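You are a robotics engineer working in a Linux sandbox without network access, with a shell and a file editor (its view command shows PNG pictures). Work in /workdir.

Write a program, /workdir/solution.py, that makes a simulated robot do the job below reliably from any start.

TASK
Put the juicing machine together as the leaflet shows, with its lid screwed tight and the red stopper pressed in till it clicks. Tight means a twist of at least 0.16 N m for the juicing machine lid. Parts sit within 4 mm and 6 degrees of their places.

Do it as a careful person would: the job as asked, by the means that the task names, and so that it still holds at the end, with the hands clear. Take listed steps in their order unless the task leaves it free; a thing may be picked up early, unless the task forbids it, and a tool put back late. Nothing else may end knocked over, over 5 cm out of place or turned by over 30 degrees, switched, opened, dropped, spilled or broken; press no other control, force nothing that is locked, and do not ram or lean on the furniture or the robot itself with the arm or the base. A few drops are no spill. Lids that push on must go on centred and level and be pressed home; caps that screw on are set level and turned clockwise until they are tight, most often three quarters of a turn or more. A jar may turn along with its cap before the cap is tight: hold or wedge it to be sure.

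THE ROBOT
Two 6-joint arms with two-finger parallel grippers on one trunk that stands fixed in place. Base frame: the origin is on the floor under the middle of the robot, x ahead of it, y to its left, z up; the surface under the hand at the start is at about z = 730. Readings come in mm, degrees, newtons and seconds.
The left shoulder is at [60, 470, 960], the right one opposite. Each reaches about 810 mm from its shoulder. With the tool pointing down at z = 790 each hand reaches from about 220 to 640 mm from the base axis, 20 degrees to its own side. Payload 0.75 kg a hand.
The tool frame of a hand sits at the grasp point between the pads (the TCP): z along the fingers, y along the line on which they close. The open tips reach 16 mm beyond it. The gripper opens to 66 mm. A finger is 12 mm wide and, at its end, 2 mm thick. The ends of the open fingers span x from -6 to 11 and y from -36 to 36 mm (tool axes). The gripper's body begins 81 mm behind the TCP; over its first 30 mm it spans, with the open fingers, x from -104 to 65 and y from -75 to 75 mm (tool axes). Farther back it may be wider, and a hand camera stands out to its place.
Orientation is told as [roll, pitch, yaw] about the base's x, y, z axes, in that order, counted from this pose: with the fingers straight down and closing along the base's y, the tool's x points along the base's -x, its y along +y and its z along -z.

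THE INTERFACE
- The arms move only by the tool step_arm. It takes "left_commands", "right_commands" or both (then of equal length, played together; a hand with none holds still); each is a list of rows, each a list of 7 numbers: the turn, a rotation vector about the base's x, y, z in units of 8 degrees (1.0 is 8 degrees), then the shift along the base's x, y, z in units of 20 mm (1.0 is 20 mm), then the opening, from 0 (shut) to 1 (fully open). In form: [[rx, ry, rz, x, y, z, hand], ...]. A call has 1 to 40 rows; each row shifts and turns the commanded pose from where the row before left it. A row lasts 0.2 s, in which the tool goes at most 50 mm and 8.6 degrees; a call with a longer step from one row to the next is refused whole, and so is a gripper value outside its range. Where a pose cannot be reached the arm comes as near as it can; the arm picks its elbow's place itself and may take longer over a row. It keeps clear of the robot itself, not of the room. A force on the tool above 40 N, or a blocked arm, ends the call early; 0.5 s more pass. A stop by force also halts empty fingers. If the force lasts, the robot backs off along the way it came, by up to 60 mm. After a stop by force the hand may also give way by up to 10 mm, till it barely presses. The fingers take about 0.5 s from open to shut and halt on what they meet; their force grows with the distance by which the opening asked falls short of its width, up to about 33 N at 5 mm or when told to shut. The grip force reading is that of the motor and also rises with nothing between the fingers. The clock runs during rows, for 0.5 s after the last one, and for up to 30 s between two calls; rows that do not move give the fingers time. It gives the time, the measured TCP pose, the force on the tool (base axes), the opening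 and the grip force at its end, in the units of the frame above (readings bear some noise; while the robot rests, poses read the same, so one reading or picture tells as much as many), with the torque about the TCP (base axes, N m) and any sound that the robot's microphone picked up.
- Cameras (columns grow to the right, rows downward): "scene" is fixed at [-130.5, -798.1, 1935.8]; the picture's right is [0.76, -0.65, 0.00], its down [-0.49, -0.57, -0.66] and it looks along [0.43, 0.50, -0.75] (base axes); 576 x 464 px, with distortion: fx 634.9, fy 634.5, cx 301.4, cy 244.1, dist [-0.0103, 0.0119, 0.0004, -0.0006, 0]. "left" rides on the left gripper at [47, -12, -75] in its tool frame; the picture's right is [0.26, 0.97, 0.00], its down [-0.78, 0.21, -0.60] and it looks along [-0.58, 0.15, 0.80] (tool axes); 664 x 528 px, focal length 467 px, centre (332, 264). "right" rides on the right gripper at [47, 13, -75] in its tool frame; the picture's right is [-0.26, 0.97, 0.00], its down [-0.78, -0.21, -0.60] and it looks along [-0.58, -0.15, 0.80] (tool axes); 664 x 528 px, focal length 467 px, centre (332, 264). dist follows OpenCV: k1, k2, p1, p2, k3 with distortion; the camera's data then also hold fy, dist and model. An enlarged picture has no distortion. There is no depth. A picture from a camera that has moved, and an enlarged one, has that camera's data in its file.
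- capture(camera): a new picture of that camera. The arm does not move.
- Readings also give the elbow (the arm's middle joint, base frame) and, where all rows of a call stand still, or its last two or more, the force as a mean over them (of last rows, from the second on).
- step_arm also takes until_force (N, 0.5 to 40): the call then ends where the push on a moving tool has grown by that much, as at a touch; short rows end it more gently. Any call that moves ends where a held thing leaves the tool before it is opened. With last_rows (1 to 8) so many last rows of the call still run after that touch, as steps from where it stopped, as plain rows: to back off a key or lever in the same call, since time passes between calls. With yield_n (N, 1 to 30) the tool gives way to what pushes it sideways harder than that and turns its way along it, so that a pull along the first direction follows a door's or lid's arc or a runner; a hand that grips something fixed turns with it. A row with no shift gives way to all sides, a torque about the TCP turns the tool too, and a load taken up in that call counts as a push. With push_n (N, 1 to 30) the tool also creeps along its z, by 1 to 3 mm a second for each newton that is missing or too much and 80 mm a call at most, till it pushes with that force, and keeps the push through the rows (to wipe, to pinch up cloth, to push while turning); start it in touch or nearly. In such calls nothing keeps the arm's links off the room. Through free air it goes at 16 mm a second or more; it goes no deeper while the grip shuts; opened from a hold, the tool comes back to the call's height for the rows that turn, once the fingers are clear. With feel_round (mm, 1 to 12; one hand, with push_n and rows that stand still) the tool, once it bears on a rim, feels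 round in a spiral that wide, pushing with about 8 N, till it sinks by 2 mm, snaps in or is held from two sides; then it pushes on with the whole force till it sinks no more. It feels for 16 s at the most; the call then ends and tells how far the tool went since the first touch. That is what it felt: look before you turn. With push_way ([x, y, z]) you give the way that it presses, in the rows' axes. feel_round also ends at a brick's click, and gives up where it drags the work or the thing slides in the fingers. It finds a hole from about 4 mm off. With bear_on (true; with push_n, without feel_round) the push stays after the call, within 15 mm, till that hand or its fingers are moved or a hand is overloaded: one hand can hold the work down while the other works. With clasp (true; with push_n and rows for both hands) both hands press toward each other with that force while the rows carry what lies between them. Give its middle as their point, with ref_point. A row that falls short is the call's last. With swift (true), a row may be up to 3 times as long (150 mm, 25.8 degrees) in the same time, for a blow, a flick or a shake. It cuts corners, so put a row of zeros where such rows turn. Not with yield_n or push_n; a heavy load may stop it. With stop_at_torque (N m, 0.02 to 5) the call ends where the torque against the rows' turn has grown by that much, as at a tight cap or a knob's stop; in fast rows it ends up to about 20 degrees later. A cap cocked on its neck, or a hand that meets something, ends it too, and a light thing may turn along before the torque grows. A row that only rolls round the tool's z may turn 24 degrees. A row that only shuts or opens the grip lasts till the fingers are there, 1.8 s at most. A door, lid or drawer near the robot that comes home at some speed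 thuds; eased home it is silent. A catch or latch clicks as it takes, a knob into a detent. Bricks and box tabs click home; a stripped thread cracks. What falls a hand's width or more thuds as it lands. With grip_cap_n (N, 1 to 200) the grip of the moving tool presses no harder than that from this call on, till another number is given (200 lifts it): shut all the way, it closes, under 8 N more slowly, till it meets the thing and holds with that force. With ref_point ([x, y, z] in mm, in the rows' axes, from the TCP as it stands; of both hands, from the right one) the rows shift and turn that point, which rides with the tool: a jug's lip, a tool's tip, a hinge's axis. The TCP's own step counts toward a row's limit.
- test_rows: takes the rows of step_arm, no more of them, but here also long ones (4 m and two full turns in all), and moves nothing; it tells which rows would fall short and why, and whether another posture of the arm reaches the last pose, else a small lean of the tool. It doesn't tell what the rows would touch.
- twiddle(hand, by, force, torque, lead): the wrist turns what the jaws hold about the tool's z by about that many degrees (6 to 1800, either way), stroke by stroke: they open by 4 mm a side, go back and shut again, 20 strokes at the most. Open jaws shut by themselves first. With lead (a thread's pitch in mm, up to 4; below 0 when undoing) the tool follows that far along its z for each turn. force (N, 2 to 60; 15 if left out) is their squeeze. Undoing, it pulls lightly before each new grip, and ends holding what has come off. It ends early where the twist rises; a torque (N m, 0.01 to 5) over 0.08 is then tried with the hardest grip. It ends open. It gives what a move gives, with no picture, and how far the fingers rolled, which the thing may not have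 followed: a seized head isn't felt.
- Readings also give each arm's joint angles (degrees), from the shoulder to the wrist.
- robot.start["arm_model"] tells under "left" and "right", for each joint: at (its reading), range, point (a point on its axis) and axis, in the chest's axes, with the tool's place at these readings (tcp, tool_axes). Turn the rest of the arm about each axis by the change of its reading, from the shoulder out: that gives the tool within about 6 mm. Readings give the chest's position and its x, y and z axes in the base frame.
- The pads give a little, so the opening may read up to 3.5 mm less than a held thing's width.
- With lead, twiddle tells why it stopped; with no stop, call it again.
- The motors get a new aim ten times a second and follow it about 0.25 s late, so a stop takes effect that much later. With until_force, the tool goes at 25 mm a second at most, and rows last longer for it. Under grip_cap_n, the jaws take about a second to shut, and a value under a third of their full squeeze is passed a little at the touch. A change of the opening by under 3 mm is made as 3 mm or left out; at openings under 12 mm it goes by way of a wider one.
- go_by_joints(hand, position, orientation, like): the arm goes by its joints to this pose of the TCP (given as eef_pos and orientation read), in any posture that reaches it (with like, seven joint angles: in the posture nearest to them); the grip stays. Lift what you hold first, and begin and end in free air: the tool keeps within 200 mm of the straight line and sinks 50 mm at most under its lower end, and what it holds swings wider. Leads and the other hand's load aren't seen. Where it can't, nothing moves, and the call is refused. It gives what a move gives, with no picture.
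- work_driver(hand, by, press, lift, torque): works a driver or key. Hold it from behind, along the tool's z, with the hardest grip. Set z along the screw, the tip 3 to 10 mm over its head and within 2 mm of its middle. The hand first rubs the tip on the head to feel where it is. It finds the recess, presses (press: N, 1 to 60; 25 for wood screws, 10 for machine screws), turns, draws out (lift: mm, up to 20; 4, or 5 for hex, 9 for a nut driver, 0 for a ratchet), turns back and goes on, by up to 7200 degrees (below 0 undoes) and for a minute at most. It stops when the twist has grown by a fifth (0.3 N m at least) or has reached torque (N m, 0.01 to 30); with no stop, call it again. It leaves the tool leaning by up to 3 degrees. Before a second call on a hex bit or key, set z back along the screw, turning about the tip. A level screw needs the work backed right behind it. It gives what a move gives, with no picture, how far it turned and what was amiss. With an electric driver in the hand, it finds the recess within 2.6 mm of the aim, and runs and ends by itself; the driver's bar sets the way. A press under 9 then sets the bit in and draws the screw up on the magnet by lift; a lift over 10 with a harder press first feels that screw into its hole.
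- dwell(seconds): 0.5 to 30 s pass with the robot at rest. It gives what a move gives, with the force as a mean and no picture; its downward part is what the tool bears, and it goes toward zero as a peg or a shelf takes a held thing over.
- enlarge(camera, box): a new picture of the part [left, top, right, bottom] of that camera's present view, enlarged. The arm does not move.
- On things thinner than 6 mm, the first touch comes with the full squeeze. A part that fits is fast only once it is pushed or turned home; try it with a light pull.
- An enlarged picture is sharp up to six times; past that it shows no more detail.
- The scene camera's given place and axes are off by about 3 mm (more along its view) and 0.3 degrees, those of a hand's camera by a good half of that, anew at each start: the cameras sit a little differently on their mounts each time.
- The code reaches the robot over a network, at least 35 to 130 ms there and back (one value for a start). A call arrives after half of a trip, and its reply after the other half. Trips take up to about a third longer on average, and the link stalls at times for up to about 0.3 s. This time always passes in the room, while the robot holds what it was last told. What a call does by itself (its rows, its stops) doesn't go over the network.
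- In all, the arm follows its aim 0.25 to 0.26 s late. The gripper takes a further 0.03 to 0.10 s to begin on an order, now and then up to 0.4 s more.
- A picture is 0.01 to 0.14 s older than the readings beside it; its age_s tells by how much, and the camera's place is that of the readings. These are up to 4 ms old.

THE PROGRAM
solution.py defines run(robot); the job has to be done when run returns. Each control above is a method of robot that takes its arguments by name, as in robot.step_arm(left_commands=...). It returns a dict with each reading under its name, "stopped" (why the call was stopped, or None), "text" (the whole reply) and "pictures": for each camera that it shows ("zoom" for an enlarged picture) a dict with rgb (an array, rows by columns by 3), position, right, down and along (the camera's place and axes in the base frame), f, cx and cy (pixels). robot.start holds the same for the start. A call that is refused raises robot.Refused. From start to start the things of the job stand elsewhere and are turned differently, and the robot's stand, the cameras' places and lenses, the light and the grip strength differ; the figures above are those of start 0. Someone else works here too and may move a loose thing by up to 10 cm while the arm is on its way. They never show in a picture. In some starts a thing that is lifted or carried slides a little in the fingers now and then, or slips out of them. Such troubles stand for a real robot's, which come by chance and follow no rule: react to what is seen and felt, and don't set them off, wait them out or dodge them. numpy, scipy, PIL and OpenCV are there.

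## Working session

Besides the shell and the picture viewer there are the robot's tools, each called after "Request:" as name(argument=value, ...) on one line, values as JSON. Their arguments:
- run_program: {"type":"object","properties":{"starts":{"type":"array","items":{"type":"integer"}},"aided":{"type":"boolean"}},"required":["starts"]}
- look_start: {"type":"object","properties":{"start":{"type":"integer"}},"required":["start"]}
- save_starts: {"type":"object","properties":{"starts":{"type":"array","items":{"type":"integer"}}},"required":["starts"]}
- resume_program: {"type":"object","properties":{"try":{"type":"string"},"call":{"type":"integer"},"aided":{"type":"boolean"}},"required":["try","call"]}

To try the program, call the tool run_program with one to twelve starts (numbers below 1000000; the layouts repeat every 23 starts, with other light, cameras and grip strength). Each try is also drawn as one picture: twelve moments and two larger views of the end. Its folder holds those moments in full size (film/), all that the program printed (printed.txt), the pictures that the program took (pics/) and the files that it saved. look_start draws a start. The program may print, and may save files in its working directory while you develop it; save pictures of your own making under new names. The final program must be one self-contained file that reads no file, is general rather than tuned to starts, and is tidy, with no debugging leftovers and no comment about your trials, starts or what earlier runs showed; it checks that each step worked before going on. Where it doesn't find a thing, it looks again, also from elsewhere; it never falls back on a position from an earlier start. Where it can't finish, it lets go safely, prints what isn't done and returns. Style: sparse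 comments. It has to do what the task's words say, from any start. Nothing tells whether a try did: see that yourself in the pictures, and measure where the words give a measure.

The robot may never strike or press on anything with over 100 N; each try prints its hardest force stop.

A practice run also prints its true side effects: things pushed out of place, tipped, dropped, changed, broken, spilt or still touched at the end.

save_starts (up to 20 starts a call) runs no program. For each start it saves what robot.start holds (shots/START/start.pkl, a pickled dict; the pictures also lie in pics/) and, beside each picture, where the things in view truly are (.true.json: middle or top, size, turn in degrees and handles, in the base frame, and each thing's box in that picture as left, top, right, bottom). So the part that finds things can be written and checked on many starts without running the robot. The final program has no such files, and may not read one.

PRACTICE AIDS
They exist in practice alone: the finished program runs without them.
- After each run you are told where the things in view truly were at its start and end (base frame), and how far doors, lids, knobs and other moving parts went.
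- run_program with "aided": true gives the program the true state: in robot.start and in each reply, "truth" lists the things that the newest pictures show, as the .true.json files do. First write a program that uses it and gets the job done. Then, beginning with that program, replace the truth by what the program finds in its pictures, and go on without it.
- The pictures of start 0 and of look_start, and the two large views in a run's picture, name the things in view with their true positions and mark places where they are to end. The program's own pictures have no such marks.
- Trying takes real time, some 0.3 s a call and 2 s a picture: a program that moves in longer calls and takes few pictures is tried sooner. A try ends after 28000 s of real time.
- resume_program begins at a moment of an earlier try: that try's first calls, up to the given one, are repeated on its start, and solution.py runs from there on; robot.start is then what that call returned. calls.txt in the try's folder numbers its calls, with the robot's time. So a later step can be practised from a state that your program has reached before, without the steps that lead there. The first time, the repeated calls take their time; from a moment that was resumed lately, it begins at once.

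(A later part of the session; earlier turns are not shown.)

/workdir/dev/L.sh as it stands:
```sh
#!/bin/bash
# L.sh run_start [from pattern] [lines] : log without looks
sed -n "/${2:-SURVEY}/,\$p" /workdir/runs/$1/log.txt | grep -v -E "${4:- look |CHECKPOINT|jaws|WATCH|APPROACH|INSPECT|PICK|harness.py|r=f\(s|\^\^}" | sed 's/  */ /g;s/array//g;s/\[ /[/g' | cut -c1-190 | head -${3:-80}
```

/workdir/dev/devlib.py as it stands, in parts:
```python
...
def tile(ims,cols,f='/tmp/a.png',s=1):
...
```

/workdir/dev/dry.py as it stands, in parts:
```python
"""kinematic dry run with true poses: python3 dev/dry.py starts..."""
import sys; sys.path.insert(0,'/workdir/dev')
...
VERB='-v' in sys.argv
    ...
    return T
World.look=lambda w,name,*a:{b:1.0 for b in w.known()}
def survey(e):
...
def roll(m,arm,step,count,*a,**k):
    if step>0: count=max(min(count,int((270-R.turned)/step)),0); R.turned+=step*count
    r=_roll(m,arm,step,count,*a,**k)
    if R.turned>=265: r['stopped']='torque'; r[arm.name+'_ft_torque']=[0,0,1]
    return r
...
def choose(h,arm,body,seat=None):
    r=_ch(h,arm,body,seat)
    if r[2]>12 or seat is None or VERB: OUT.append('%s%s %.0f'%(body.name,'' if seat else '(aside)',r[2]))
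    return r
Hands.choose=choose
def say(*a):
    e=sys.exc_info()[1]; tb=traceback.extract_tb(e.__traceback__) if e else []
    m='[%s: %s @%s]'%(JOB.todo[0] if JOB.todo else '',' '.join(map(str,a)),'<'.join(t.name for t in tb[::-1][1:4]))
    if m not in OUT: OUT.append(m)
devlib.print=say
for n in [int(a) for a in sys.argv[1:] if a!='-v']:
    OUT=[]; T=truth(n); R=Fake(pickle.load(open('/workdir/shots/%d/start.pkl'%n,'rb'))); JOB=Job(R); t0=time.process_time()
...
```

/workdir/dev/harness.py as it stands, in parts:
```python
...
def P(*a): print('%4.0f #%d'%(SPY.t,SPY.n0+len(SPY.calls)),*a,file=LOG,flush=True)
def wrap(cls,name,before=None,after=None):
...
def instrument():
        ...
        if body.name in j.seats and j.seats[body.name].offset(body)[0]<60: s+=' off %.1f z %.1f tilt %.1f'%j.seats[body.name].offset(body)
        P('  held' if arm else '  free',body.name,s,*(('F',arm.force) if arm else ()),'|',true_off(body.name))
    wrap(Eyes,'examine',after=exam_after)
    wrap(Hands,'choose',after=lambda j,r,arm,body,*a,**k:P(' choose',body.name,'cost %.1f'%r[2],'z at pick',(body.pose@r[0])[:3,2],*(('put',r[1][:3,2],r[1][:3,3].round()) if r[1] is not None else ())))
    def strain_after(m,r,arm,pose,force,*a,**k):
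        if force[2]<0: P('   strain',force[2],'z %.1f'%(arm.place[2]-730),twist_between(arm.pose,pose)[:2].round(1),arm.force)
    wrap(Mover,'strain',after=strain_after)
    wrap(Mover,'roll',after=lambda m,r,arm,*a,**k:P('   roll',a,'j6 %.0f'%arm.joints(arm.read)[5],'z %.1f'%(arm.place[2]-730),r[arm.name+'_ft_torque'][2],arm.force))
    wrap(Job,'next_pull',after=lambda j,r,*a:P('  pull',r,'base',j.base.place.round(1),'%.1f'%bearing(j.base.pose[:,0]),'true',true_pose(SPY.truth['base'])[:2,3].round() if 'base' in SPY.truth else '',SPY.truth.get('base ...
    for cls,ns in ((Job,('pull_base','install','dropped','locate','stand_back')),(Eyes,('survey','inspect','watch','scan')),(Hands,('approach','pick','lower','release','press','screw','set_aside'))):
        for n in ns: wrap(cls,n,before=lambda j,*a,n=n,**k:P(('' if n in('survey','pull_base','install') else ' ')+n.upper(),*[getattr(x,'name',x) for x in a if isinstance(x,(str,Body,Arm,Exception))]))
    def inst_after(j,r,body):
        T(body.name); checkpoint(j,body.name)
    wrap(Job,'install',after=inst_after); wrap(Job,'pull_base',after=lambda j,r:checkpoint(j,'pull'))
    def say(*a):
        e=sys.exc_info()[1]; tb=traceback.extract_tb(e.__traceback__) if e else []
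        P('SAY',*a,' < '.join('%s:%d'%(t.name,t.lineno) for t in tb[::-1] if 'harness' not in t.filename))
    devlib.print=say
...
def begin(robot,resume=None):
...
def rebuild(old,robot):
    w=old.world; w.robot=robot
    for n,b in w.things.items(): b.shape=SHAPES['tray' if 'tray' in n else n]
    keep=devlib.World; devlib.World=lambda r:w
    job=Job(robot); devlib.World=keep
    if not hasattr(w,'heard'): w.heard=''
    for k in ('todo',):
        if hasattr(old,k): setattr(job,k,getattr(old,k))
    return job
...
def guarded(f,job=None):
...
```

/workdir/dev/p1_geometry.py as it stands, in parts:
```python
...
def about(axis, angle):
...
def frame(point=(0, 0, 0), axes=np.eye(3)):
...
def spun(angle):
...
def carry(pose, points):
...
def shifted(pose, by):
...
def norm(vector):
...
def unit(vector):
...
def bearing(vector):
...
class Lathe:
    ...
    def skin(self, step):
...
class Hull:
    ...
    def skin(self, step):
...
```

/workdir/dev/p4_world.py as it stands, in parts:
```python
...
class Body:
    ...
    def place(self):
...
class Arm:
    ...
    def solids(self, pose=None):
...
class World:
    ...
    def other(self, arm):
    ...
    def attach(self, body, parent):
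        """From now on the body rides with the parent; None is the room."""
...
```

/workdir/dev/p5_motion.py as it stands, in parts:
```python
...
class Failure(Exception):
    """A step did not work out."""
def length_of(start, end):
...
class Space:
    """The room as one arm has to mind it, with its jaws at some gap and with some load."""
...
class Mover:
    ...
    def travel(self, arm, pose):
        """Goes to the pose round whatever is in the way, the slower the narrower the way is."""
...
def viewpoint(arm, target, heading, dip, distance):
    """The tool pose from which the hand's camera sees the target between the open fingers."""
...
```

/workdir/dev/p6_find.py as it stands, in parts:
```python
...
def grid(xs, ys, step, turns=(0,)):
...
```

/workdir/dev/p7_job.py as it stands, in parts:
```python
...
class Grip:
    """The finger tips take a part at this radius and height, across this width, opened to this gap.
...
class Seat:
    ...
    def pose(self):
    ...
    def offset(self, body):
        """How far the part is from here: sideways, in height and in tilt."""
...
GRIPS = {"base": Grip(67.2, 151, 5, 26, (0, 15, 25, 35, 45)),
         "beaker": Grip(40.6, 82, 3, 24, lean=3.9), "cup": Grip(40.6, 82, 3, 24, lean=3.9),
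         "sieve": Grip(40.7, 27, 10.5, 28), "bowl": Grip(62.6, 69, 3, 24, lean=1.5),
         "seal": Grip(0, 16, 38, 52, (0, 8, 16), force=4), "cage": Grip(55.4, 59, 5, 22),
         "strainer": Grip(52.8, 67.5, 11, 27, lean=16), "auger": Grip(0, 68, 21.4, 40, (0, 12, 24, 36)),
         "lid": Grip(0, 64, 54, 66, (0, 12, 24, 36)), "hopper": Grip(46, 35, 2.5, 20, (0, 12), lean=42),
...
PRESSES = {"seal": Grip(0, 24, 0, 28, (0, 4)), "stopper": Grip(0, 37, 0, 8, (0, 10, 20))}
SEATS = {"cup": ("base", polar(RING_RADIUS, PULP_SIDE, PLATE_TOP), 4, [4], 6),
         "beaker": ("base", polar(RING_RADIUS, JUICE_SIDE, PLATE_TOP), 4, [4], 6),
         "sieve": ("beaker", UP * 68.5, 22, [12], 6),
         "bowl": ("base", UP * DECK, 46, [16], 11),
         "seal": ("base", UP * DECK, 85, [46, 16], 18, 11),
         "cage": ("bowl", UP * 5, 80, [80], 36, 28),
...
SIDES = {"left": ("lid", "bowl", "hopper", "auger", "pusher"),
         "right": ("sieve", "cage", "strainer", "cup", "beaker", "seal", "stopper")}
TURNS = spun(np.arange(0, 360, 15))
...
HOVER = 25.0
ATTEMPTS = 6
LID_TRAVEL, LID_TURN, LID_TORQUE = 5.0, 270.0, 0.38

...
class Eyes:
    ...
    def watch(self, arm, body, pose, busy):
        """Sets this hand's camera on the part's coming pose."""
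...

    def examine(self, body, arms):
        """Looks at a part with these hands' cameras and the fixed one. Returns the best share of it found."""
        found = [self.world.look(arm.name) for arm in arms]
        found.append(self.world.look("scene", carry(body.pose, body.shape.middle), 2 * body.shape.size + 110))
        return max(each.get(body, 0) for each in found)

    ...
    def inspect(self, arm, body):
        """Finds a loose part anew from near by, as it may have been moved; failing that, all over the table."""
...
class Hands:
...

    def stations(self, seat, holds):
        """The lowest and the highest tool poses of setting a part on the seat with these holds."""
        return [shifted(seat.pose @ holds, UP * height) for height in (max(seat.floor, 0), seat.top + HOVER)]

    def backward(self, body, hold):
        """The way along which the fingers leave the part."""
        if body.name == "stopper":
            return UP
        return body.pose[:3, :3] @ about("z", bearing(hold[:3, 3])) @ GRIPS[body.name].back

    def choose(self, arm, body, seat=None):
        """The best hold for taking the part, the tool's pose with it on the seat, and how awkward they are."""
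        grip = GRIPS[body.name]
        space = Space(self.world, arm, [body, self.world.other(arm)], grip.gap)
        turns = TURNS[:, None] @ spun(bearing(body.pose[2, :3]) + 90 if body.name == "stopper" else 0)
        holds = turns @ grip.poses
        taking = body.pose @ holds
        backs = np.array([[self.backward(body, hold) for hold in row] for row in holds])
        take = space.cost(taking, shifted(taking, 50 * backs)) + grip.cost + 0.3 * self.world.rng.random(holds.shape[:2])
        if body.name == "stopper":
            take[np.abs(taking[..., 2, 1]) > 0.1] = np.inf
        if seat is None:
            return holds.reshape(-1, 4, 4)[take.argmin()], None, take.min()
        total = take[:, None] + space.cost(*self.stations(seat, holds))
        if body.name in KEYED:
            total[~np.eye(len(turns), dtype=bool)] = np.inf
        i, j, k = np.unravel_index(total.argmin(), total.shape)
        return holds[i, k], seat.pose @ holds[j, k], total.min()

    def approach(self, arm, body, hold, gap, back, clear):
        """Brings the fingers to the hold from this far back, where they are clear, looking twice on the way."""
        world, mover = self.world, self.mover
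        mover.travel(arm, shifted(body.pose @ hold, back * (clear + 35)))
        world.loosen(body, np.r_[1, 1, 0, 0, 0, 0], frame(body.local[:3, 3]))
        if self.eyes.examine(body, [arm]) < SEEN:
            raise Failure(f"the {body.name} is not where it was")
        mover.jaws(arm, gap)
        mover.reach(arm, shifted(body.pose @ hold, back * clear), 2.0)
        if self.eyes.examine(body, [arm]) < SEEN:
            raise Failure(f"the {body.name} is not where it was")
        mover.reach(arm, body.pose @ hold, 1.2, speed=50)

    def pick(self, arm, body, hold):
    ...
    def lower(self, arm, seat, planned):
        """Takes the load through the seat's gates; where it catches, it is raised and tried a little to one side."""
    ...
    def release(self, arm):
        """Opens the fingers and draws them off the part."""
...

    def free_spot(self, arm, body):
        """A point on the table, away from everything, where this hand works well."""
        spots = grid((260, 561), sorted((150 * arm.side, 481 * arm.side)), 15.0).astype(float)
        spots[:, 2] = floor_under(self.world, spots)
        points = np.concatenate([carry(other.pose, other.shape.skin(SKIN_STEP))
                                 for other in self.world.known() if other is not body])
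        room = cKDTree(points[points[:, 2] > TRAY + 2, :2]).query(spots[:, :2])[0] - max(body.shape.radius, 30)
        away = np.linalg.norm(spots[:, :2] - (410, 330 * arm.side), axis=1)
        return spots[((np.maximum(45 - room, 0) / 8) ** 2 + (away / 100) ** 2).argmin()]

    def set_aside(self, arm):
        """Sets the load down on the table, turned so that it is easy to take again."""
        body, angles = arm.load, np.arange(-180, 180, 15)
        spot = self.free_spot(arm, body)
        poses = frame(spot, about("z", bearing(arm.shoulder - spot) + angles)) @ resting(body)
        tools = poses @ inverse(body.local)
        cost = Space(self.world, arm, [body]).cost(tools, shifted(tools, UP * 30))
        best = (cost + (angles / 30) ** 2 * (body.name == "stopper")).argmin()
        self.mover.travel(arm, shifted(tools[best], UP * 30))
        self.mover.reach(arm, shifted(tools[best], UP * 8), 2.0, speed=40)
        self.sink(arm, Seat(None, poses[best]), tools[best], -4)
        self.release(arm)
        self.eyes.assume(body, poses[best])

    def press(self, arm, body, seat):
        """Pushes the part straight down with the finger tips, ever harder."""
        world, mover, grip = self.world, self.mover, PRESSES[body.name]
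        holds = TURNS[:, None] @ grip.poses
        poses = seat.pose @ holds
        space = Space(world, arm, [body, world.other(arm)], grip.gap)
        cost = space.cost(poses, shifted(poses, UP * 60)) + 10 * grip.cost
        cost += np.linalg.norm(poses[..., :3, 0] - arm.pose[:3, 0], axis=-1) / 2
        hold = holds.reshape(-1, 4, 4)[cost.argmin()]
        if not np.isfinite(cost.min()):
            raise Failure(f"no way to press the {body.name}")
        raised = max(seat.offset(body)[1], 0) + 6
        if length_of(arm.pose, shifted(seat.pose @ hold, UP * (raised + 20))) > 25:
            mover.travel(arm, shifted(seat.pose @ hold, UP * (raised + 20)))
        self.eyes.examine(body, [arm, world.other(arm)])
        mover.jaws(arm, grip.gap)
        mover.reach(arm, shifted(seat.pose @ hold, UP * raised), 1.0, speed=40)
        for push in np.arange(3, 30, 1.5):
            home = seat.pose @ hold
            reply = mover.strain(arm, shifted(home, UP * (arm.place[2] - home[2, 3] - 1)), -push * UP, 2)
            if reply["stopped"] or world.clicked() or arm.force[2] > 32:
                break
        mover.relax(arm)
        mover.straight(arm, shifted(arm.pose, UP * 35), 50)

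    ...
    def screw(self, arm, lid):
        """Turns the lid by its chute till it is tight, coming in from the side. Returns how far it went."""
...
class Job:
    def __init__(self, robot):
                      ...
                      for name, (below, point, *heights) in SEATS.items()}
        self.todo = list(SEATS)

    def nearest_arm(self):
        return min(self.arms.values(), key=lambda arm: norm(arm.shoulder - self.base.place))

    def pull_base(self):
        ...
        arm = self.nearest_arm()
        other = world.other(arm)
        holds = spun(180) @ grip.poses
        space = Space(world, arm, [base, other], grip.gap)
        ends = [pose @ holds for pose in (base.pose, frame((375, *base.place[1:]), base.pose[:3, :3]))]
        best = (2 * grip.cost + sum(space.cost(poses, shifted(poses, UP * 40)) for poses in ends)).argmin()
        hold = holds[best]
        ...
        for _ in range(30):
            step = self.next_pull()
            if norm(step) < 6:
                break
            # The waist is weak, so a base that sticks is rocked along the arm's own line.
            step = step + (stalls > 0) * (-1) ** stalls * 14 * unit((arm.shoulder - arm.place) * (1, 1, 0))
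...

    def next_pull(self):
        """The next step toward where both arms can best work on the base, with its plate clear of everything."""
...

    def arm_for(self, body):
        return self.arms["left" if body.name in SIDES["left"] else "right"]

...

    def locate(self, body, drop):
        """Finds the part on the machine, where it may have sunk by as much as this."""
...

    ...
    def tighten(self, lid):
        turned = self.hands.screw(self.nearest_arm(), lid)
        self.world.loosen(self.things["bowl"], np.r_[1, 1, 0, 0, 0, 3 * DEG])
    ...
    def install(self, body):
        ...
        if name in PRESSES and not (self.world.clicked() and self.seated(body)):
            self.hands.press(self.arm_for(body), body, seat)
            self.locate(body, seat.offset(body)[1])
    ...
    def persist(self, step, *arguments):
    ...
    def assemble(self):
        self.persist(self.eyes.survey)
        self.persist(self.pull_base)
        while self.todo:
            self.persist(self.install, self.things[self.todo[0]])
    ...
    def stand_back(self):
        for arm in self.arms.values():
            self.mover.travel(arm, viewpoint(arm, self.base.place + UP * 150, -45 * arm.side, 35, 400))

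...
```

```bash
cd /workdir && dev/L.sh 036_start0 "INSPECT" 60 "CHECKPOINT|jaws|reach| look " ; grep -E "CHECKPOINT" runs/017_start0/log.txt; grep -m3 -E " look " runs/036_start0/log.txt
```

```text
 224 #190 INSPECT right seal
 232 #193 choose seal cost 1.0 z at pick [-0. 0. -1.] put [-0. 0. -1.] [365. -39. 897.]
 232 #193 WATCH left seal
 234 #195 PICK right seal
 234 #195 APPROACH right seal
 237 #198 free seal 0.82 in base [134.9 -289.4] z 5.2 | true in base [134.8 -291.2] z [5. 24.] tilt 0 yaw 43
 241 #203 free seal 0.80 in base [134.9 -289.4] z 5.2 | true in base [134.8 -291.2] z [5. 24.] tilt 0 yaw 43
 250 #211 held seal 0.65 in base [136.7 -288.4] z 33.2 F [1.5 0.8 -3.2] | true in base [135.7 -290.1] z [33. 53.] tilt 1 yaw 44
 257 #215 held seal 0.53 in base [5.8 1.2] z 244.0 off 5.5 z 103.9 tilt 4.6 F [-4.3 -6.2 -1.6] | true in base [8.5 1.6] z [243. 263.] tilt 2 yaw 163
 264 #223 held seal 0.49 in base [1.5 0.4] z 194.2 off 1.7 z 54.2 tilt 0.3 F [2.6 4.4 0.8] | true in base [4.5 0.5] z [192. 214.] tilt 3 yaw 162
 273 #233 held seal 0.63 in base [2.2 -0.6] z 171.9 off 2.6 z 31.8 tilt 1.4 F [-2.9 -3.2 -0.7] | true in base [4.5 -0.5] z [170. 192.] tilt 3 yaw 163
 273 #233 RELEASE right
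 277 #235 LOCATE seal
 277 #238 free seal 0.70 in base [2.2 -0.4] z 155.3 off 1.9 z 15.3 tilt 2.9 | true in base [4.5 -0.5] z [154. 175.] tilt 4 yaw 162
 277 #238 TRUTH seal: true in base [4.5 -0.5] z [154. 175.] tilt 4 yaw 162;
 277 #238 choose seal cost 0.1 z at pick [0.04 -0.09 -1. ] put [0.13 -0.04 -0.99] [364. -39. 897.]
 277 #238 PICK right seal
 277 #238 APPROACH right seal
 281 #241 free seal 0.75 in base [2.6 -0.7] z 155.3 off 2.3 z 15.3 tilt 2.7 | true in base [4.5 -0.5] z [154. 175.] tilt 4 yaw 162
 285 #246 free seal 0.71 in base [2.5 -0.6] z 155.3 off 2.2 z 15.3 tilt 2.7 | true in base [4.5 -0.5] z [154. 175.] tilt 4 yaw 162
 292 #252 held seal 0.68 in base [-0.6 -1.4] z 185.1 off 1.6 z 45.1 tilt 1.2 F [0.4 1. -2.9] | true in base [1.6 -1.6] z [184. 205.] tilt 1 yaw 158
 306 #262 held seal 0.65 in base [0.4 -2.7] z 172.9 off 2.8 z 32.9 tilt 1.3 F [0.2 1.9 -2.8] | true in base [2.6 -2.6] z [172. 192.] tilt 1 yaw 113
 306 #262 RELEASE right
 309 #264 LOCATE seal
 309 #267 free seal 0.69 in base [0.4 -1.9] z 152.6 off 1.6 z 12.6 tilt 2.7 | true in base [2.5 -0.6] z [147. 174.] tilt 10 yaw 113
 309 #267 TRUTH seal: true in base [2.5 -0.6] z [147. 174.] tilt 10 yaw 113;
 309 #267 choose seal cost 0.1 z at pick [-0.13 0.12 -0.98] put [0.13 -0.04 -0.99] [364. -39. 897.]
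 309 #267 PICK right seal
 309 #267 APPROACH right seal
 315 #270 free seal 0.57 in base [0.2 -0.5] z 152.4 off 0.2 z 12.4 tilt 3.5 | true in base [2.5 -0.6] z [147. 174.] tilt 10 yaw 113
 318 #274 free seal 0.51 in base [0.3 -0.4] z 152.2 off 0.2 z 12.2 tilt 3.8 | true in base [2.5 -0.6] z [147. 174.] tilt 10 yaw 113
 332 #281 EXC Failure lost hold or sight of the seal check_hold:242 < pick:231 < go:11
 332 #281 cpu 8 mem 228
  29 #19 CHECKPOINT pull
  78 #57 CHECKPOINT beaker
 128 #103 CHECKPOINT cup
 180 #149 CHECKPOINT sieve
 224 #190 CHECKPOINT bowl
 281 #241 CHECKPOINT seal
 232 #192     look right cage:70 strai:66 right:53 seal:77
 232 #193     look right cage:70 strai:66 right:55 seal:80
 234 #195     look left base:52 beake:43 cup:41 sieve:57 cage:46 strai:56 right:66
```

View /workdir/runs/036_start0/film.png

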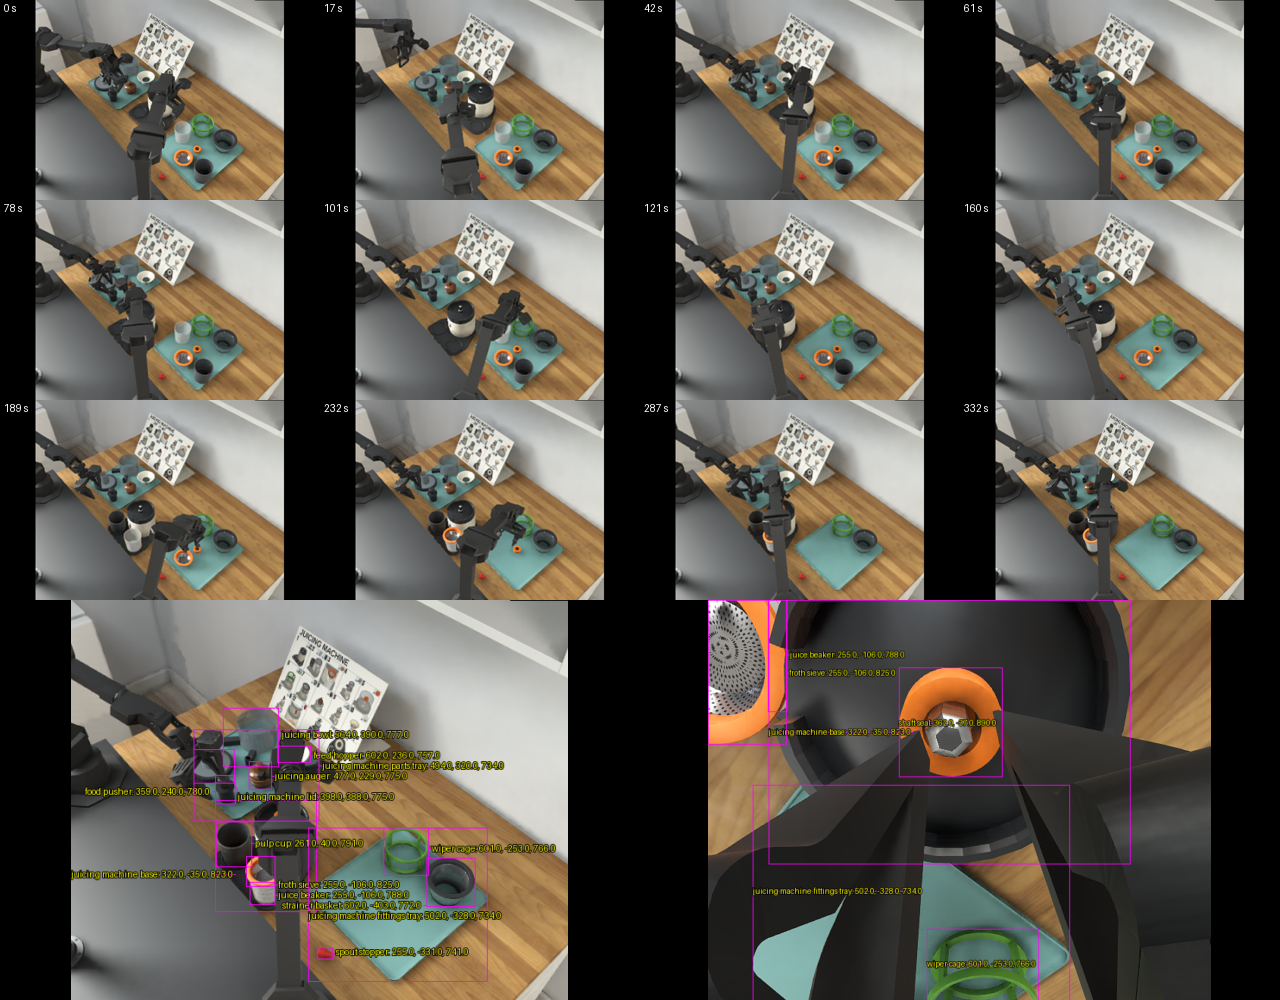

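```bash
cd /workdir; cat > solution.py <<'EOF'
import sys; sys.path.insert(0,'/workdir/dev')
from harness import *
import harness
def run(robot):
    job=begin(robot,'/workdir/runs/036_start0/ck_drop%d.pkl'%(robot.start['time']>290))
    def go():
        H=job.hands; body=job.things['seal']; arm=job.arms['right']; seat=job.seats['seal']
        H.press(arm,body,seat); job.locate(body,seat.offset(body)[1])
    guarded(go,job)
EOF
```

```text
(no output)
```

Request:
resume_program(try="036_start0", call=238, aided=true)

```text
start 0: the program ran to its end; ended at 299 s after 21 calls; force stops 0; side effects: none; picture: runs/037_start0/film.png
truly, at the start (base frame, mm): juicing machine base middle [484.0, -5.0, 823.0], turned -84.0 degrees; pulp cup middle [399.0, -449.0, 782.0], turned 63.0 degrees; juice beaker middle [476.0, -228.0, 782.0], turned -90.0 degrees; froth sieve middle [392.0, -329.0, 750.0], turned -90.0 degrees; juicing bowl middle [564.0, 390.0, 777.0], turned -87.0 degrees; shaft seal middle [484.0, -332.0, 744.0], turned -49.0 degrees; wiper cage middle [601.0, -253.0, 766.0], turned -90.0 degrees; strainer basket middle [602.0, -403.0, 772.0], turned -90.0 degrees; juicing auger middle [477.0, 229.0, 775.0], turned -87.0 degrees; feed hopper middle [602.0, 236.0, 757.0], turned -87.0 degrees; food pusher middle [359.0, 240.0, 780.0], turned 98.0 degrees; juicing machine lid middle [398.0, 388.0, 775.0], turned -87.0 degrees; spout stopper middle [255.0, -331.0, 741.0], turned -58.0 degrees; juicing machine fittings tray middle [502.0, -328.0, 734.0], turned -90.0 degrees
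truly, at the end (base frame, mm): juicing machine base middle [322.0, -35.0, 823.0], turned -92.0 degrees; pulp cup middle [261.0, 40.0, 791.0], turned -99.0 degrees; juice beaker middle [255.0, -106.0, 788.0], turned 8.0 degrees; froth sieve middle [255.0, -106.0, 825.0], turned 45.0 degrees; juicing bowl middle [564.0, 390.0, 777.0], turned -87.0 degrees; shaft seal middle [362.0, -37.0, 881.0], turned 72.0 degrees; wiper cage middle [601.0, -253.0, 766.0], turned -90.0 degrees; strainer basket middle [602.0, -403.0, 772.0], turned -90.0 degrees; juicing auger middle [477.0, 229.0, 775.0], turned -87.0 degrees; feed hopper middle [602.0, 236.0, 757.0], turned -87.0 degrees; food pusher middle [359.0, 240.0, 780.0], turned 98.0 degrees; juicing machine lid middle [398.0, 388.0, 775.0], turned -87.0 degrees; spout stopper middle [255.0, -331.0, 741.0], turned -58.0 degrees; juicing machine fittings tray middle [502.0, -328.0, 734.0], turned -90.0 degrees; juicing machine parts tray middle [494.0, 320.0, 734.0], turned -87.0 degrees
```

Request:
resume_program(try="036_start0", call=267, aided=true)

```text
start 0: the program ran to its end; ended at 333 s after 23 calls; force stops 0; side effects: none; picture: runs/038_start0/film.png
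truly, at the start (base frame, mm): juicing machine base middle [484.0, -5.0, 823.0], turned -84.0 degrees; pulp cup middle [399.0, -449.0, 782.0], turned 63.0 degrees; juice beaker middle [476.0, -228.0, 782.0], turned -90.0 degrees; froth sieve middle [392.0, -329.0, 750.0], turned -90.0 degrees; juicing bowl middle [564.0, 390.0, 777.0], turned -87.0 degrees; shaft seal middle [484.0, -332.0, 744.0], turned -49.0 degrees; wiper cage middle [601.0, -253.0, 766.0], turned -90.0 degrees; strainer basket middle [602.0, -403.0, 772.0], turned -90.0 degrees; juicing auger middle [477.0, 229.0, 775.0], turned -87.0 degrees; feed hopper middle [602.0, 236.0, 757.0], turned -87.0 degrees; food pusher middle [359.0, 240.0, 780.0], turned 98.0 degrees; juicing machine lid middle [398.0, 388.0, 775.0], turned -87.0 degrees; spout stopper middle [255.0, -331.0, 741.0], turned -58.0 degrees; juicing machine fittings tray middle [502.0, -328.0, 734.0], turned -90.0 degrees
truly, at the end (base frame, mm): juicing machine base middle [322.0, -35.0, 823.0], turned -92.0 degrees; pulp cup middle [261.0, 40.0, 791.0], turned -99.0 degrees; juice beaker middle [255.0, -106.0, 788.0], turned 8.0 degrees; froth sieve middle [255.0, -106.0, 825.0], turned 45.0 degrees; juicing bowl middle [564.0, 390.0, 777.0], turned -87.0 degrees; shaft seal middle [361.0, -37.0, 880.0], turned 22.0 degrees; wiper cage middle [601.0, -253.0, 766.0], turned -90.0 degrees; strainer basket middle [602.0, -403.0, 772.0], turned -90.0 degrees; juicing auger middle [477.0, 229.0, 775.0], turned -87.0 degrees; feed hopper middle [602.0, 236.0, 757.0], turned -87.0 degrees; food pusher middle [359.0, 240.0, 780.0], turned 98.0 degrees; juicing machine lid middle [398.0, 388.0, 775.0], turned -87.0 degrees; spout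 stopper middle [255.0, -331.0, 741.0], turned -58.0 degrees; juicing machine fittings tray middle [502.0, -328.0, 734.0], turned -90.0 degrees; juicing machine parts tray middle [494.0, 320.0, 734.0], turned -87.0 degrees
```

```bash
cd /workdir && for r in 037 038; do dev/L.sh ${r}_start0 "PRESS" 60 "CHECKPOINT|jaws|reach| look " | cut -c1-130; done
```

```text
 278 #238 PRESS right seal
 278 #241 free seal 0.71 in base [2.2 -0.4] z 155.3 off 1.7 z 15.3 tilt 3.4 | true in base [4.5 -0.5] z [154. 175.] tilt 4 yaw 162
 283 #244 strain -3.0 z 196.5 [0.1 -0.8] [-1.1 -1. 0.6]
 284 #245 strain -4.5 z 192.6 [0.5 0.2] [0.8 0.8 1.6]
 286 #246 strain -6.0 z 189.3 [1. 0.6] [-0.4 0.8 10.5]
 287 #247 strain -7.5 z 188.8 [1.5 0.3] [-0.6 0.7 12.6]
 288 #248 strain -9.0 z 188.5 [1.8 0.3] [-2.5 -2.5 15.2]
 289 #249 strain -10.5 z 188.3 [1.9 0.4] [-3.7 -4.9 17.6]
 290 #250 strain -12.0 z 188.1 [2.1 0.5] [-3.7 -4.9 19.1]
 292 #251 strain -13.5 z 187.8 [2.1 0.3] [0.6 -0.8 26.5]
 293 #252 strain -15.0 z 187.7 [2.2 0.3] [-2.4 -0.3 28.5]
 294 #253 strain -16.5 z 175.6 [2.6 1.1] [1.1 1.8 16.5]
 295 #254 strain -18.0 z 174.3 [2.3 -0.1] [-0.1 0.7 34.5]
 298 #256 LOCATE seal
 298 #259 free seal 0.70 in base [0.1 -0.1] z 141.7 off 0.8 z 1.7 tilt 5.5 | true in base [2.5 -0.6] z [139. 162.] tilt 5 yaw 164
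 298 #259 cpu 2 mem 182
 310 #267 PRESS right seal
 311 #271 free seal 0.62 in base [0.4 -1.6] z 152.0 off 0.9 z 12.0 tilt 5.0 | true in base [2.5 -0.6] z [147. 174.] tilt 10 yaw 11
 317 #275 strain -3.0 z 187.7 [1.4 2. ] [-2.6 -2.7 -0.5]
 319 #276 strain -4.5 z 185.0 [1.8 1.8] [-0.6 0.8 4.9]
 320 #277 strain -6.0 z 183.1 [1.9 -0.1] [1. 2.9 10.3]
 321 #278 strain -7.5 z 182.1 [2. -0.2] [0.7 2.5 12.3]
 322 #279 strain -9.0 z 178.7 [2.4 0.4] [-0.8 -0.1 12.6]
 323 #280 strain -10.5 z 174.4 [2.5 0.4] [1.9 3. 15.1]
 324 #281 strain -12.0 z 174.2 [2.4 0.1] [-0.1 2. 23.6]
 326 #282 strain -13.5 z 174.1 [2.4 -0. ] [0.6 1.5 27.6]
 327 #283 strain -15.0 z 174.2 [2.4 0.1] [-3.5 -1.9 24.8]
 328 #284 strain -16.5 z 174.1 [2.3 0.1] [0.2 0.3 31.2]
 329 #285 strain -18.0 z 174.1 [2.3 -0. ] [1.6 1.7 36.1]
 333 #287 LOCATE seal
 333 #290 free seal 0.67 in base [-0.3 -0.4] z 140.1 off 0.4 z 0.1 tilt 0.9 | true in base [1.5 -0.6] z [140. 159.] tilt 0 yaw 114
 333 #290 cpu 2 mem 184
```

```bash
cd /workdir && python3 - <<'EOF'
p='dev/p7_job.py'; s=open(p).read()
a=s.index('    def stations(self'); b=s.index('    def approach(self')
s=s[:a]+'''    def backward(self, body, hold):
        """The way along which the fingers leave the part."""
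        if body.name == "stopper":
            return UP
        return body.pose[:3, :3] @ about("z", bearing(hold[:3, 3])) @ GRIPS[body.name].back

    def holds(self, body):
        """The tool poses that grip the part, in its own axes, by turn about its axis and by slant."""
        first = bearing(body.pose[2, :3]) + 90 if body.name == "stopper" else 0
        return TURNS[:, None] @ spun(first) @ GRIPS[body.name].poses

    def costs(self, arm, body, grip, *stations):
        return Space(self.world, arm, [body, self.world.other(arm)], grip.gap).cost(*stations)

    def placing(self, arm, body, seat):
        """How awkward it is to set the part on the seat with each hold."""
        poses = seat.pose @ self.holds(body)
        return self.costs(arm, body, GRIPS[body.name], shifted(poses, UP * max(seat.floor, 0)),
                          shifted(poses, UP * (seat.top + HOVER)))

    def choose(self, arm, body, seat=None):
        """The best hold for taking the part, the tool's pose with it on the seat, and how awkward they are."""
        grip, holds = GRIPS[body.name], self.holds(body)
        poses = body.pose @ holds
        backs = np.array([[self.backward(body, hold) for hold in row] for row in holds])
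        take = self.costs(arm, body, grip, poses, shifted(poses, 60 * backs))
        take += grip.cost + 0.3 * self.world.rng.random(take.shape)
        if body.name == "stopper":
            take[np.abs(poses[..., 2, 1]) > 0.1] = np.inf
        if seat is None:
            return holds.reshape(-1, 4, 4)[take.argmin()], None, take.min()
        total = take[:, None] + self.placing(arm, body, seat)
        if body.name in KEYED:
            total[~np.eye(len(TURNS), dtype=bool)] = np.inf
        i, j, k = np.unravel_index(total.argmin(), total.shape)
        return holds[i, k], seat.pose @ holds[j, k], total.min()

'''+s[b:]
s=s.replace('''    def free_spot(self, arm, body):
        """A point on the table, away from everything, where this hand works well."""
        spots = grid((260, 561), sorted((150 * arm.side, 481 * arm.side)), 15.0).astype(float)''','''    def free_spot(self, body, wanted):
        """A point on the table near the wanted one, away from everything."""
        spots = grid((255, 571), (-480, 481), 15.0).astype(float)''')
s=s.replace('''        away = np.linalg.norm(spots[:, :2] - (410, 330 * arm.side), axis=1)''','''        away = np.linalg.norm(spots[:, :2] - wanted, axis=1)''')
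s=s.replace('''    def set_aside(self, arm):
        """Sets the load down on the table, turned so that it is easy to take again."""
        body, angles = arm.load, np.arange(-180, 180, 15)
        spot = self.free_spot(arm, body)''','''    def set_aside(self, arm, passing=False):
        """Sets the load down where it is easy to take again; when passing it on, for the other hand."""
        body, angles = arm.load, np.arange(-180, 180, 15)
        spot = self.free_spot(body, (255, 130 * arm.side) if passing else (400, 320 * arm.side))''')
a=s.index('    def press(self'); b=s.index('        raised = max(')
s=s[:a]+'''    def press(self, body, seat):
        """Pushes the part straight down with the finger tips, one of them on its high side, ever harder."""
        world, mover, grip = self.world, self.mover, PRESSES[body.name]
        holds = (TURNS[:, None] @ grip.poses).reshape(-1, 4, 4)
        poses = seat.pose @ holds
        arms = list(world.arms.values())
        cost = np.array([self.costs(arm, body, grip, poses, shifted(poses, UP * 45)) for arm in arms])
        cost += np.tile(10 * grip.cost, len(TURNS)) + 30 * np.abs(poses[:, :3, 0] @ body.pose[:3, 2] * grip.gap / 28)
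        if not np.isfinite(cost.min()):
            raise Failure(f"no way to press the {body.name}")
        cost += [[length_of(arm.pose, pose) / 200 for pose in poses] for arm in arms]
        i, j = np.unravel_index(cost.argmin(), cost.shape)
        arm, hold = arms[i], holds[j]
        self.eyes.watch(world.other(arm), body, seat.pose, [poses[j], shifted(poses[j], UP * 100)])
'''+s[b:]
s=s.replace("cost += np.tile(10 * grip.cost, len(TURNS)) + 30 * np.abs(poses[:, :3, 0] @ body.pose[:3, 2] * grip.gap / 28)","cost += np.tile(10 * grip.cost, len(TURNS)) + grip.gap * np.abs(poses[:, :2, 0] @ body.pose[:2, 2])")
a=s.index('    def arm_for(self'); b=s.index('    def locate(self')
s=s[:a]+'''    def fetch(self, body):
        """The hand and the hold for taking the part to its seat; if there are none, the part is moved first."""
        hands, seat = self.hands, self.seats[body.name]
        arm = min(self.arms.values(), key=lambda arm: hands.placing(arm, body, seat).min()
                  + AWKWARD / 2 * (arm.side * body.place[1] < 0))
        for moves in range(4):
            near = self.arms["left" if body.place[1] > 0 else "right"]
            if body.parent is None:
                self.eyes.inspect(near, body)
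            hold, planned, cost = hands.choose(arm, body, seat)
            if cost < AWKWARD * (1 + moves):
                return arm, hold, planned
            carrier = arm if hands.choose(arm, body)[2] < AWKWARD else near
            hold, _, cost = hands.choose(carrier, body)
            if not np.isfinite(cost):
                break
            self.eyes.park(self.world.other(carrier))
            hands.pick(carrier, body, hold)
            hands.set_aside(carrier, passing=carrier is not arm)
        raise Failure(f"no way to bring the {body.name} to its place")

    def bring(self, body):
        """Takes the part from where it is to its seat."""
        hands, seat = self.hands, self.seats[body.name]
        arm, hold, planned = self.fetch(body)
        busy = [shifted(planned, UP * height) for height in (seat.gates[-1], seat.floor, seat.top + HOVER)]
        busy += [shifted(body.pose @ hold, UP * height) for height in (0, 70)]
        self.eyes.watch(self.world.other(arm), body, shifted(seat.pose, UP * seat.gates[-1]), busy)
        hands.pick(arm, body, hold)
        hands.lower(arm, seat, planned)
        hands.release(arm)
        self.world.attach(body, self.base)

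'''+s[b:]
s=s.replace("self.hands.press(self.arm_for(body), body, seat)","self.hands.press(body, seat)")
s=s.replace('''            self.mover.travel(arm, viewpoint(arm, self.base.place + UP * 150, -45 * arm.side, 35, 400))''','''            self.eyes.park(arm)''')
s=s.replace('''    def examine(self, body, arms):''','''    def park(self, arm):
        self.mover.travel(arm, viewpoint(arm, np.array([500, 380 * arm.side, 745]), 0, 72, 410))

    def examine(self, body, arms):''')
s=s.replace("ATTEMPTS = 6\n","AWKWARD = 24.0\nATTEMPTS = 6\n")
s=s.replace('Grip(0, 16, 38, 52, (0, 8, 16), force=4)','Grip(0, 16, 38, 52, (0, 8, 16, 26, 36), force=4)')
open(p,'w').write(s)
p='dev/dry.py'; s=open(p).read()
s=s.replace("if r[2]>12 or seat is None or VERB: OUT.append('%s%s %.0f'%(body.name,'' if seat else '(aside)',r[2]))","if (r[2]>16 and seat) or VERB: OUT.append('%s %s%s %.0f'%(arm.name[0],body.name,'' if seat else '(aside)',r[2]))")
open(p,'w').write(s)
EOF
(timeout 570 python3 dev/dry.py 0 1 2 3 4 5 6 7 8 9 10 > /tmp/d1.txt 2>&1 & timeout 570 python3 dev/dry.py 11 12 13 14 15 16 17 18 19 20 21 22 > /tmp/d2.txt 2>&1; wait); cat /tmp/d1.txt /tmp/d2.txt | cut -c1-330
```

```text
0 base [373.  39.] t 811 cpu 70 l seal inf; l seal inf; l seal inf; l seal inf; [seal: setback: no way to bring the seal to its place @bring<install<persist]; l seal inf; l seal inf; l seal inf; l seal inf; l seal inf; l seal inf; l seal inf; l seal inf; l seal inf; l seal inf; l seal inf; l seal inf; l seal inf; l seal inf; l s
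1 base [371.  43.] t 828 cpu 80 l seal inf; l seal inf; l seal inf; l seal inf; [seal: setback: no way to bring the seal to its place @bring<install<persist]; l seal inf; l seal inf; l seal inf; l seal inf; l seal inf; l seal inf; l seal inf; l seal inf; l seal inf; l seal inf; l seal inf; l seal inf; l seal inf; l seal inf; l s
2 base [369.  37.] t 770 cpu 77 l seal inf; l seal inf; l seal inf; l seal inf; [seal: setback: no way to bring the seal to its place @bring<install<persist]; l seal inf; l seal inf; l seal inf; l seal inf; l seal inf; l seal inf; l seal inf; l seal inf; l seal inf; l seal inf; l seal inf; l seal inf; l seal inf; l seal inf; l s
3 base [381. -59.] t 440 cpu 51 [lid: setback: the right arm was torque @roll_to<screw<tighten]; [lid: setback: no free way for the right hand @approach<screw<tighten]; FAILED
4 base [378. -45.] t 189 cpu 47 r seal inf; [seal: setback: no way to bring the seal to its place @bring<install<persist]; r seal inf; r seal inf; r seal inf; r seal inf; r seal inf; FAILED
5 base [368.  39.] t 735 cpu 61 l seal inf; l seal inf; l seal inf; l seal inf; [seal: setback: no way to bring the seal to its place @bring<install<persist]; l seal inf; l seal inf; l seal inf; l seal inf; l seal inf; l seal inf; l seal inf; l seal inf; l seal inf; l seal inf; l seal inf; l seal inf; l seal inf; l seal inf; l s
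6 base [383. -61.] t 432 cpu 51 [lid: setback: the right arm was torque @roll_to<screw<tighten]; [lid: setback: no free way for the right hand @approach<screw<tighten]; FAILED
7 base [371.  42.] t 774 cpu 68 l seal inf; l seal inf; l seal inf; l seal inf; [seal: setback: no way to bring the seal to its place @bring<install<persist]; l seal inf; l seal inf; l seal inf; l seal inf; l seal inf; l seal inf; l seal inf; l seal inf; l seal inf; l seal inf; l seal inf; l seal inf; l seal inf; l seal inf; l s
11 base [370.  35.] t 692 cpu 72 l seal inf; l seal inf; l seal inf; l seal inf; [seal: setback: no way to bring the seal to its place @bring<install<persist]; l seal inf; l seal inf; l seal inf; l seal inf; l seal inf; l seal inf; l seal inf; l seal inf; l seal inf; l seal inf; l seal inf; l seal inf; l seal inf; l seal inf; l 
12 base [370.  43.] t 771 cpu 74 l seal inf; l seal inf; l seal inf; l seal inf; [seal: setback: no way to bring the seal to its place @bring<install<persist]; l seal inf; l seal inf; l seal inf; l seal inf; l seal inf; l seal inf; l seal inf; l seal inf; l seal inf; l seal inf; l seal inf; l seal inf; l seal inf; l seal inf; l 
13 base [382. -56.] t 427 cpu 49 [lid: setback: the right arm was torque @roll_to<screw<tighten]; [lid: setback: no free way for the right hand @approach<screw<tighten]; FAILED
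14 base [367. -31.] t 456 cpu 55 [lid: setback: the right arm was torque @roll_to<screw<tighten]; [lid: setback: no free way for the right hand @approach<screw<tighten]; FAILED
15 base [382. -56.] t 442 cpu 52 [lid: setback: the right arm was torque @roll_to<screw<tighten]; [lid: setback: no free way for the right hand @approach<screw<tighten]; FAILED
16 base [375.  41.] t 752 cpu 65 l seal inf; l seal inf; l seal inf; l seal inf; [seal: setback: no way to bring the seal to its place @bring<install<persist]; l seal inf; l seal inf; l seal inf; l seal inf; l seal inf; l seal inf; l seal inf; l seal inf; l seal inf; l seal inf; l seal inf; l seal inf; l seal inf; l seal inf; l 
17 base [379. -60.] t 432 cpu 50 [lid: setback: the right arm was torque @roll_to<screw<tighten]; [lid: setback: no free way for the right hand @approach<screw<tighten]; FAILED
18 base [375.  37.] t 777 cpu 70 l seal inf; l seal inf; l seal inf; l seal inf; [seal: setback: no way to bring the seal to its place @bring<install<persist]; l seal inf; l seal inf; l seal inf; l seal inf; l seal inf; l seal inf; l seal inf; l seal inf; l seal inf; l seal inf; l seal inf; l seal inf; l seal inf; l seal inf; l 
19 base [369. -40.] t 428 cpu 48 [lid: setback: the right arm was torque @roll_to<screw<tighten]; [lid: setback: no free way for the right hand @approach<screw<tighten]; FAILED
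```

```bash
cd /workdir && python3 - <<'EOF'
p='dev/dry.py'; s=open(p).read()
s=s.replace("    if R.turned>=265: r","    if R.turned>=265 and not a: r").replace("if step>0: count","if step>0 and not a: count")
s=s.replace("'%s %s%s %.0f'%(arm.name[0],body.name,'' if seat else '(aside)',r[2]))","'%s %s%s %.0f'%(arm.name[0],body.name,'' if seat else '(aside)',r[2])+(' @%d,%d'%tuple(body.place[:2]) if r[2]>16 else ''))")
s=s.replace("for n in [int(a)","devlib.ATTEMPTS=2\nfor n in [int(a)")
open(p,'w').write(s)
EOF
sed -i 's/^World.look=/import devlib\nWorld.look=/' dev/dry.py; (python3 dev/dry.py -v 0 > /tmp/d1.txt 2>&1 & python3 dev/dry.py -v 4 > /tmp/d2.txt 2>&1; wait); cat /tmp/d1.txt /tmp/d2.txt | cut -c1-700
```

```text
0 base [373.  39.] t 400 cpu 42 r cup 0; r beaker 0; r sieve 1; l bowl 0; l seal inf @484,-332; l seal(aside) inf @484,-332; r seal(aside) 1; l seal inf @255,-180; l seal(aside) inf @255,-180; r seal(aside) 0; l seal inf @255,-180; l seal(aside) inf @255,-180; r seal(aside) 0; l seal inf @255,-180; l seal(aside) inf @255,-180; r seal(aside) 0; [seal: setback: no way to bring the seal to its place @bring<install<persist]; l seal inf @255,-180; l seal(aside) inf @255,-180; r seal(aside) 0; l seal inf @255,-180; l seal(aside) inf @255,-180; r seal(aside) 0; l seal inf @255,-180; l seal(aside) inf @255,-180; r seal(aside) 0; l seal inf @255,-180; l seal(aside) inf @255,-180; r seal(aside) 0; FAI
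4 base [378. -45.] t 189 cpu 43 r cup 0; r beaker 0; r sieve 1; l bowl 0; r seal inf @260,-98; r seal(aside) inf @260,-98; r seal(aside) inf @260,-98; [seal: setback: no way to bring the seal to its place @bring<install<persist]; r seal inf @260,-98; r seal(aside) inf @260,-98; r seal(aside) inf @260,-98; FAILED
```

```bash
cd /workdir && python3 - <<'EOF'
p='dev/p7_job.py'; s=open(p).read()
a=s.index('    def nearest_arm(self'); b=s.index('        other = world.other(arm)\n        holds = spun(180)')
s=s[:a]+'''    def gaps(self, steps, bodies):
        """How near the base's plate comes to these bodies after each of the steps."""
        tree = cKDTree(np.concatenate([carry(body.pose, body.shape.skin(SKIN_STEP))[:, :2] for body in bodies]))
        plate = carry(self.base.pose, self.base.shape.solids[0].skin(10.0))
        return tree.query((plate[plate[:, 2] < TABLE + 3] + steps[..., None, :])[..., :2], distance_upper_bound=30)[0].min(-1)

    def best_pull(self, arm):
        """The shift of the base after which this arm can point straight down at it, and how awkward that is."""
        steps = np.arange(0, 300, 5)[:, None] * np.array([unit((-1, slant, 0)) for slant in np.arange(-0.6, 0.61, 0.05)])[:, None]
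        gaps = np.minimum.accumulate(self.gaps(steps, self.trays)[:, 1:], axis=1)
        steps = steps[:, :-1]
        places = self.base.place + steps
        near, far = (np.linalg.norm((places - each.shoulder)[..., :2], axis=2) for each in (arm, self.world.other(arm)))
        excess = [(16 - gaps) / 2, (near - 525) / 6, (far - 595) / 12, (375 - places[..., 0]) / 8]
        cost = (np.maximum(excess, 0) ** 2).sum(0) + (steps[..., 1] / 60) ** 2
        return steps.reshape(-1, 3)[cost.argmin()], cost.min()

    def make_room(self):
        """Moves loose parts out of the base's way, and the seal to the arm that will stand over the machine."""
        self.main = min(self.arms.values(), key=lambda arm: self.best_pull(arm)[1] + 1.5 * arm.side)
        self.owner["seal"] = self.main
        seal = self.things["seal"]
        if seal.place[1] * self.main.side < -60:
            self.eyes.inspect(self.world.other(self.main), seal)
            self.move(seal, self.world.other(self.main), (270, 0))
        way = np.linspace(0, 1.1, 30)[:, None] * self.best_pull(self.main)[0]
        for name, arm in self.owner.items():
            if self.gaps(way, [self.things[name]]).min() < 16 or self.things[name].place[1] * arm.side < 0:
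                self.eyes.inspect(arm, self.things[name])
                self.move(self.things[name], arm)

    def move(self, body, arm, wanted=None):
        """Moves a loose part to a better place on the table."""
        hold, _, cost = self.hands.choose(arm, body)
        if not np.isfinite(cost):
            raise Failure(f"no way to hold the {body.name}")
        self.eyes.park(self.world.other(arm))
        self.hands.pick(arm, body, hold)
        self.hands.set_aside(arm, wanted)

    def pull_base(self):
        """Draws the base nearer by its collar, since the hands cannot point down where it stands."""
        world, mover, base, grip, arm = self.world, self.mover, self.base, GRIPS["base"], self.main
'''+s[b:]
s=s.replace('''        ends = [pose @ holds for pose in (base.pose, frame((375, *base.place[1:]), base.pose[:3, :3]))]''','''        ends = [pose @ holds for pose in (base.pose, shifted(base.pose, self.best_pull(arm)[0]))]''')
s=s.replace('''            step = self.next_pull()
            if norm(step) < 6:
                break
''','''            step = self.best_pull(arm)[0]
            if norm(step) < 6:
                break
            step = unit(step) * min(norm(step), 22)
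''')
a=s.index('    def next_pull(self'); b=s.index('    def bring(self')
s=s[:a]+s[b:]
s=s.replace('''        hands, seat = self.hands, self.seats[body.name]
        arm, hold, planned = self.fetch(body)
''','''        hands, seat, arm = self.hands, self.seats[body.name], self.owner[body.name]
        for moves in range(3):
            if body.parent is None:
                self.eyes.inspect(arm, body)
            hold, planned, cost = hands.choose(arm, body, seat)
            if cost < AWKWARD * (1 + 3 * moves):
                break
            self.move(body, arm)
        else:
            raise Failure(f"no way to bring the {body.name} to its place")
''')
s=s.replace('''        self.todo = list(SEATS)
''','''        self.trays = [self.things[name + " tray"] for name in self.arms]
        self.owner = {name: arm for arm in self.arms.values() for name in SIDES[arm.name]}
        self.main, self.todo = None, list(SEATS)
''')
s=s.replace("self.hands.screw(self.nearest_arm(), lid)","self.hands.screw(self.main, lid)")
s=s.replace('''        self.persist(self.pull_base)
''','''        self.persist(self.make_room)
        self.persist(self.pull_base)
''')
s=s.replace('''    def set_aside(self, arm, passing=False):
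        """Sets the load down where it is easy to take again; when passing it on, for the other hand."""''','''    def set_aside(self, arm, wanted=None):
        """Sets the load down where it is easy to take again."""''')
s=s.replace("(255, 130 * arm.side) if passing else (400, 320 * arm.side))","wanted or (380, 340 * arm.side))")
s=s.replace("(0, 8, 16, 26, 36), force=4","(0, 8, 16, 26), force=4")
open(p,'w').write(s)
p='dev/harness.py'; s=open(p).read()
s=s.replace("wrap(Job,'next_pull',after=lambda j,r,*a:P('  pull',r,","wrap(Job,'best_pull',after=lambda j,r,*a:P('  pull',r[0].round(),'%.1f'%r[1],")
s=s.replace("('pull_base','install',","('pull_base','make_room','move','install',")
s=s.replace("    for k in ('todo',):","    job.main=w.arms['right']\n    for k in ('todo','main','owner'):")
open(p,'w').write(s)
p='dev/dry.py'; s=open(p).read()
s=s.replace("def say(*a):","_mv=Job.move\ndef move(j,body,arm,*a): p=body.place; _mv(j,body,arm,*a); OUT.append('move %s %d,%d>%d,%d'%(body.name,*p[:2],*body.place[:2]))\nJob.move=move\ndef say(*a):")
open(p,'w').write(s)
EOF
cat > dev/dryall.sh <<'EOF'
#!/bin/bash
cd /workdir; export OMP_NUM_THREADS=1 OPENBLAS_NUM_THREADS=1
echo ${@:-$(seq 0 22)} | tr ' ' '\n' | xargs -P2 -I{} sh -c 'python3 dev/dry.py {} 2>&1 | tail -3' | cut -c1-300 | sort -n
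EOF
chmod +x dev/dryall.sh; dev/dryall.sh 0 1 3 4 7 11 16 19
```

```text
0 base [374.  44.] t 641 cpu 40 move seal 484,-332>270,0; move seal 270,0>255,345
1 base [373.  46.] t 639 cpu 46 move seal 267,-129>270,0; move seal 270,0>300,315
3 base [371. -44.] t 575 cpu 46 
4 base [372. -45.] t 618 cpu 40 move seal 260,-98>300,-345
7 base [370.  44.] t 637 cpu 37 move seal 448,-180>270,0; move seal 270,0>285,345
11 base [370.  36.] t 650 cpu 39 move seal 420,-155>270,0; move seal 270,0>405,300
16 base [369.  43.] t 650 cpu 40 move seal 324,-214>270,0; move seal 270,0>255,345
19 base [369. -41.] t 563 cpu 32 
```

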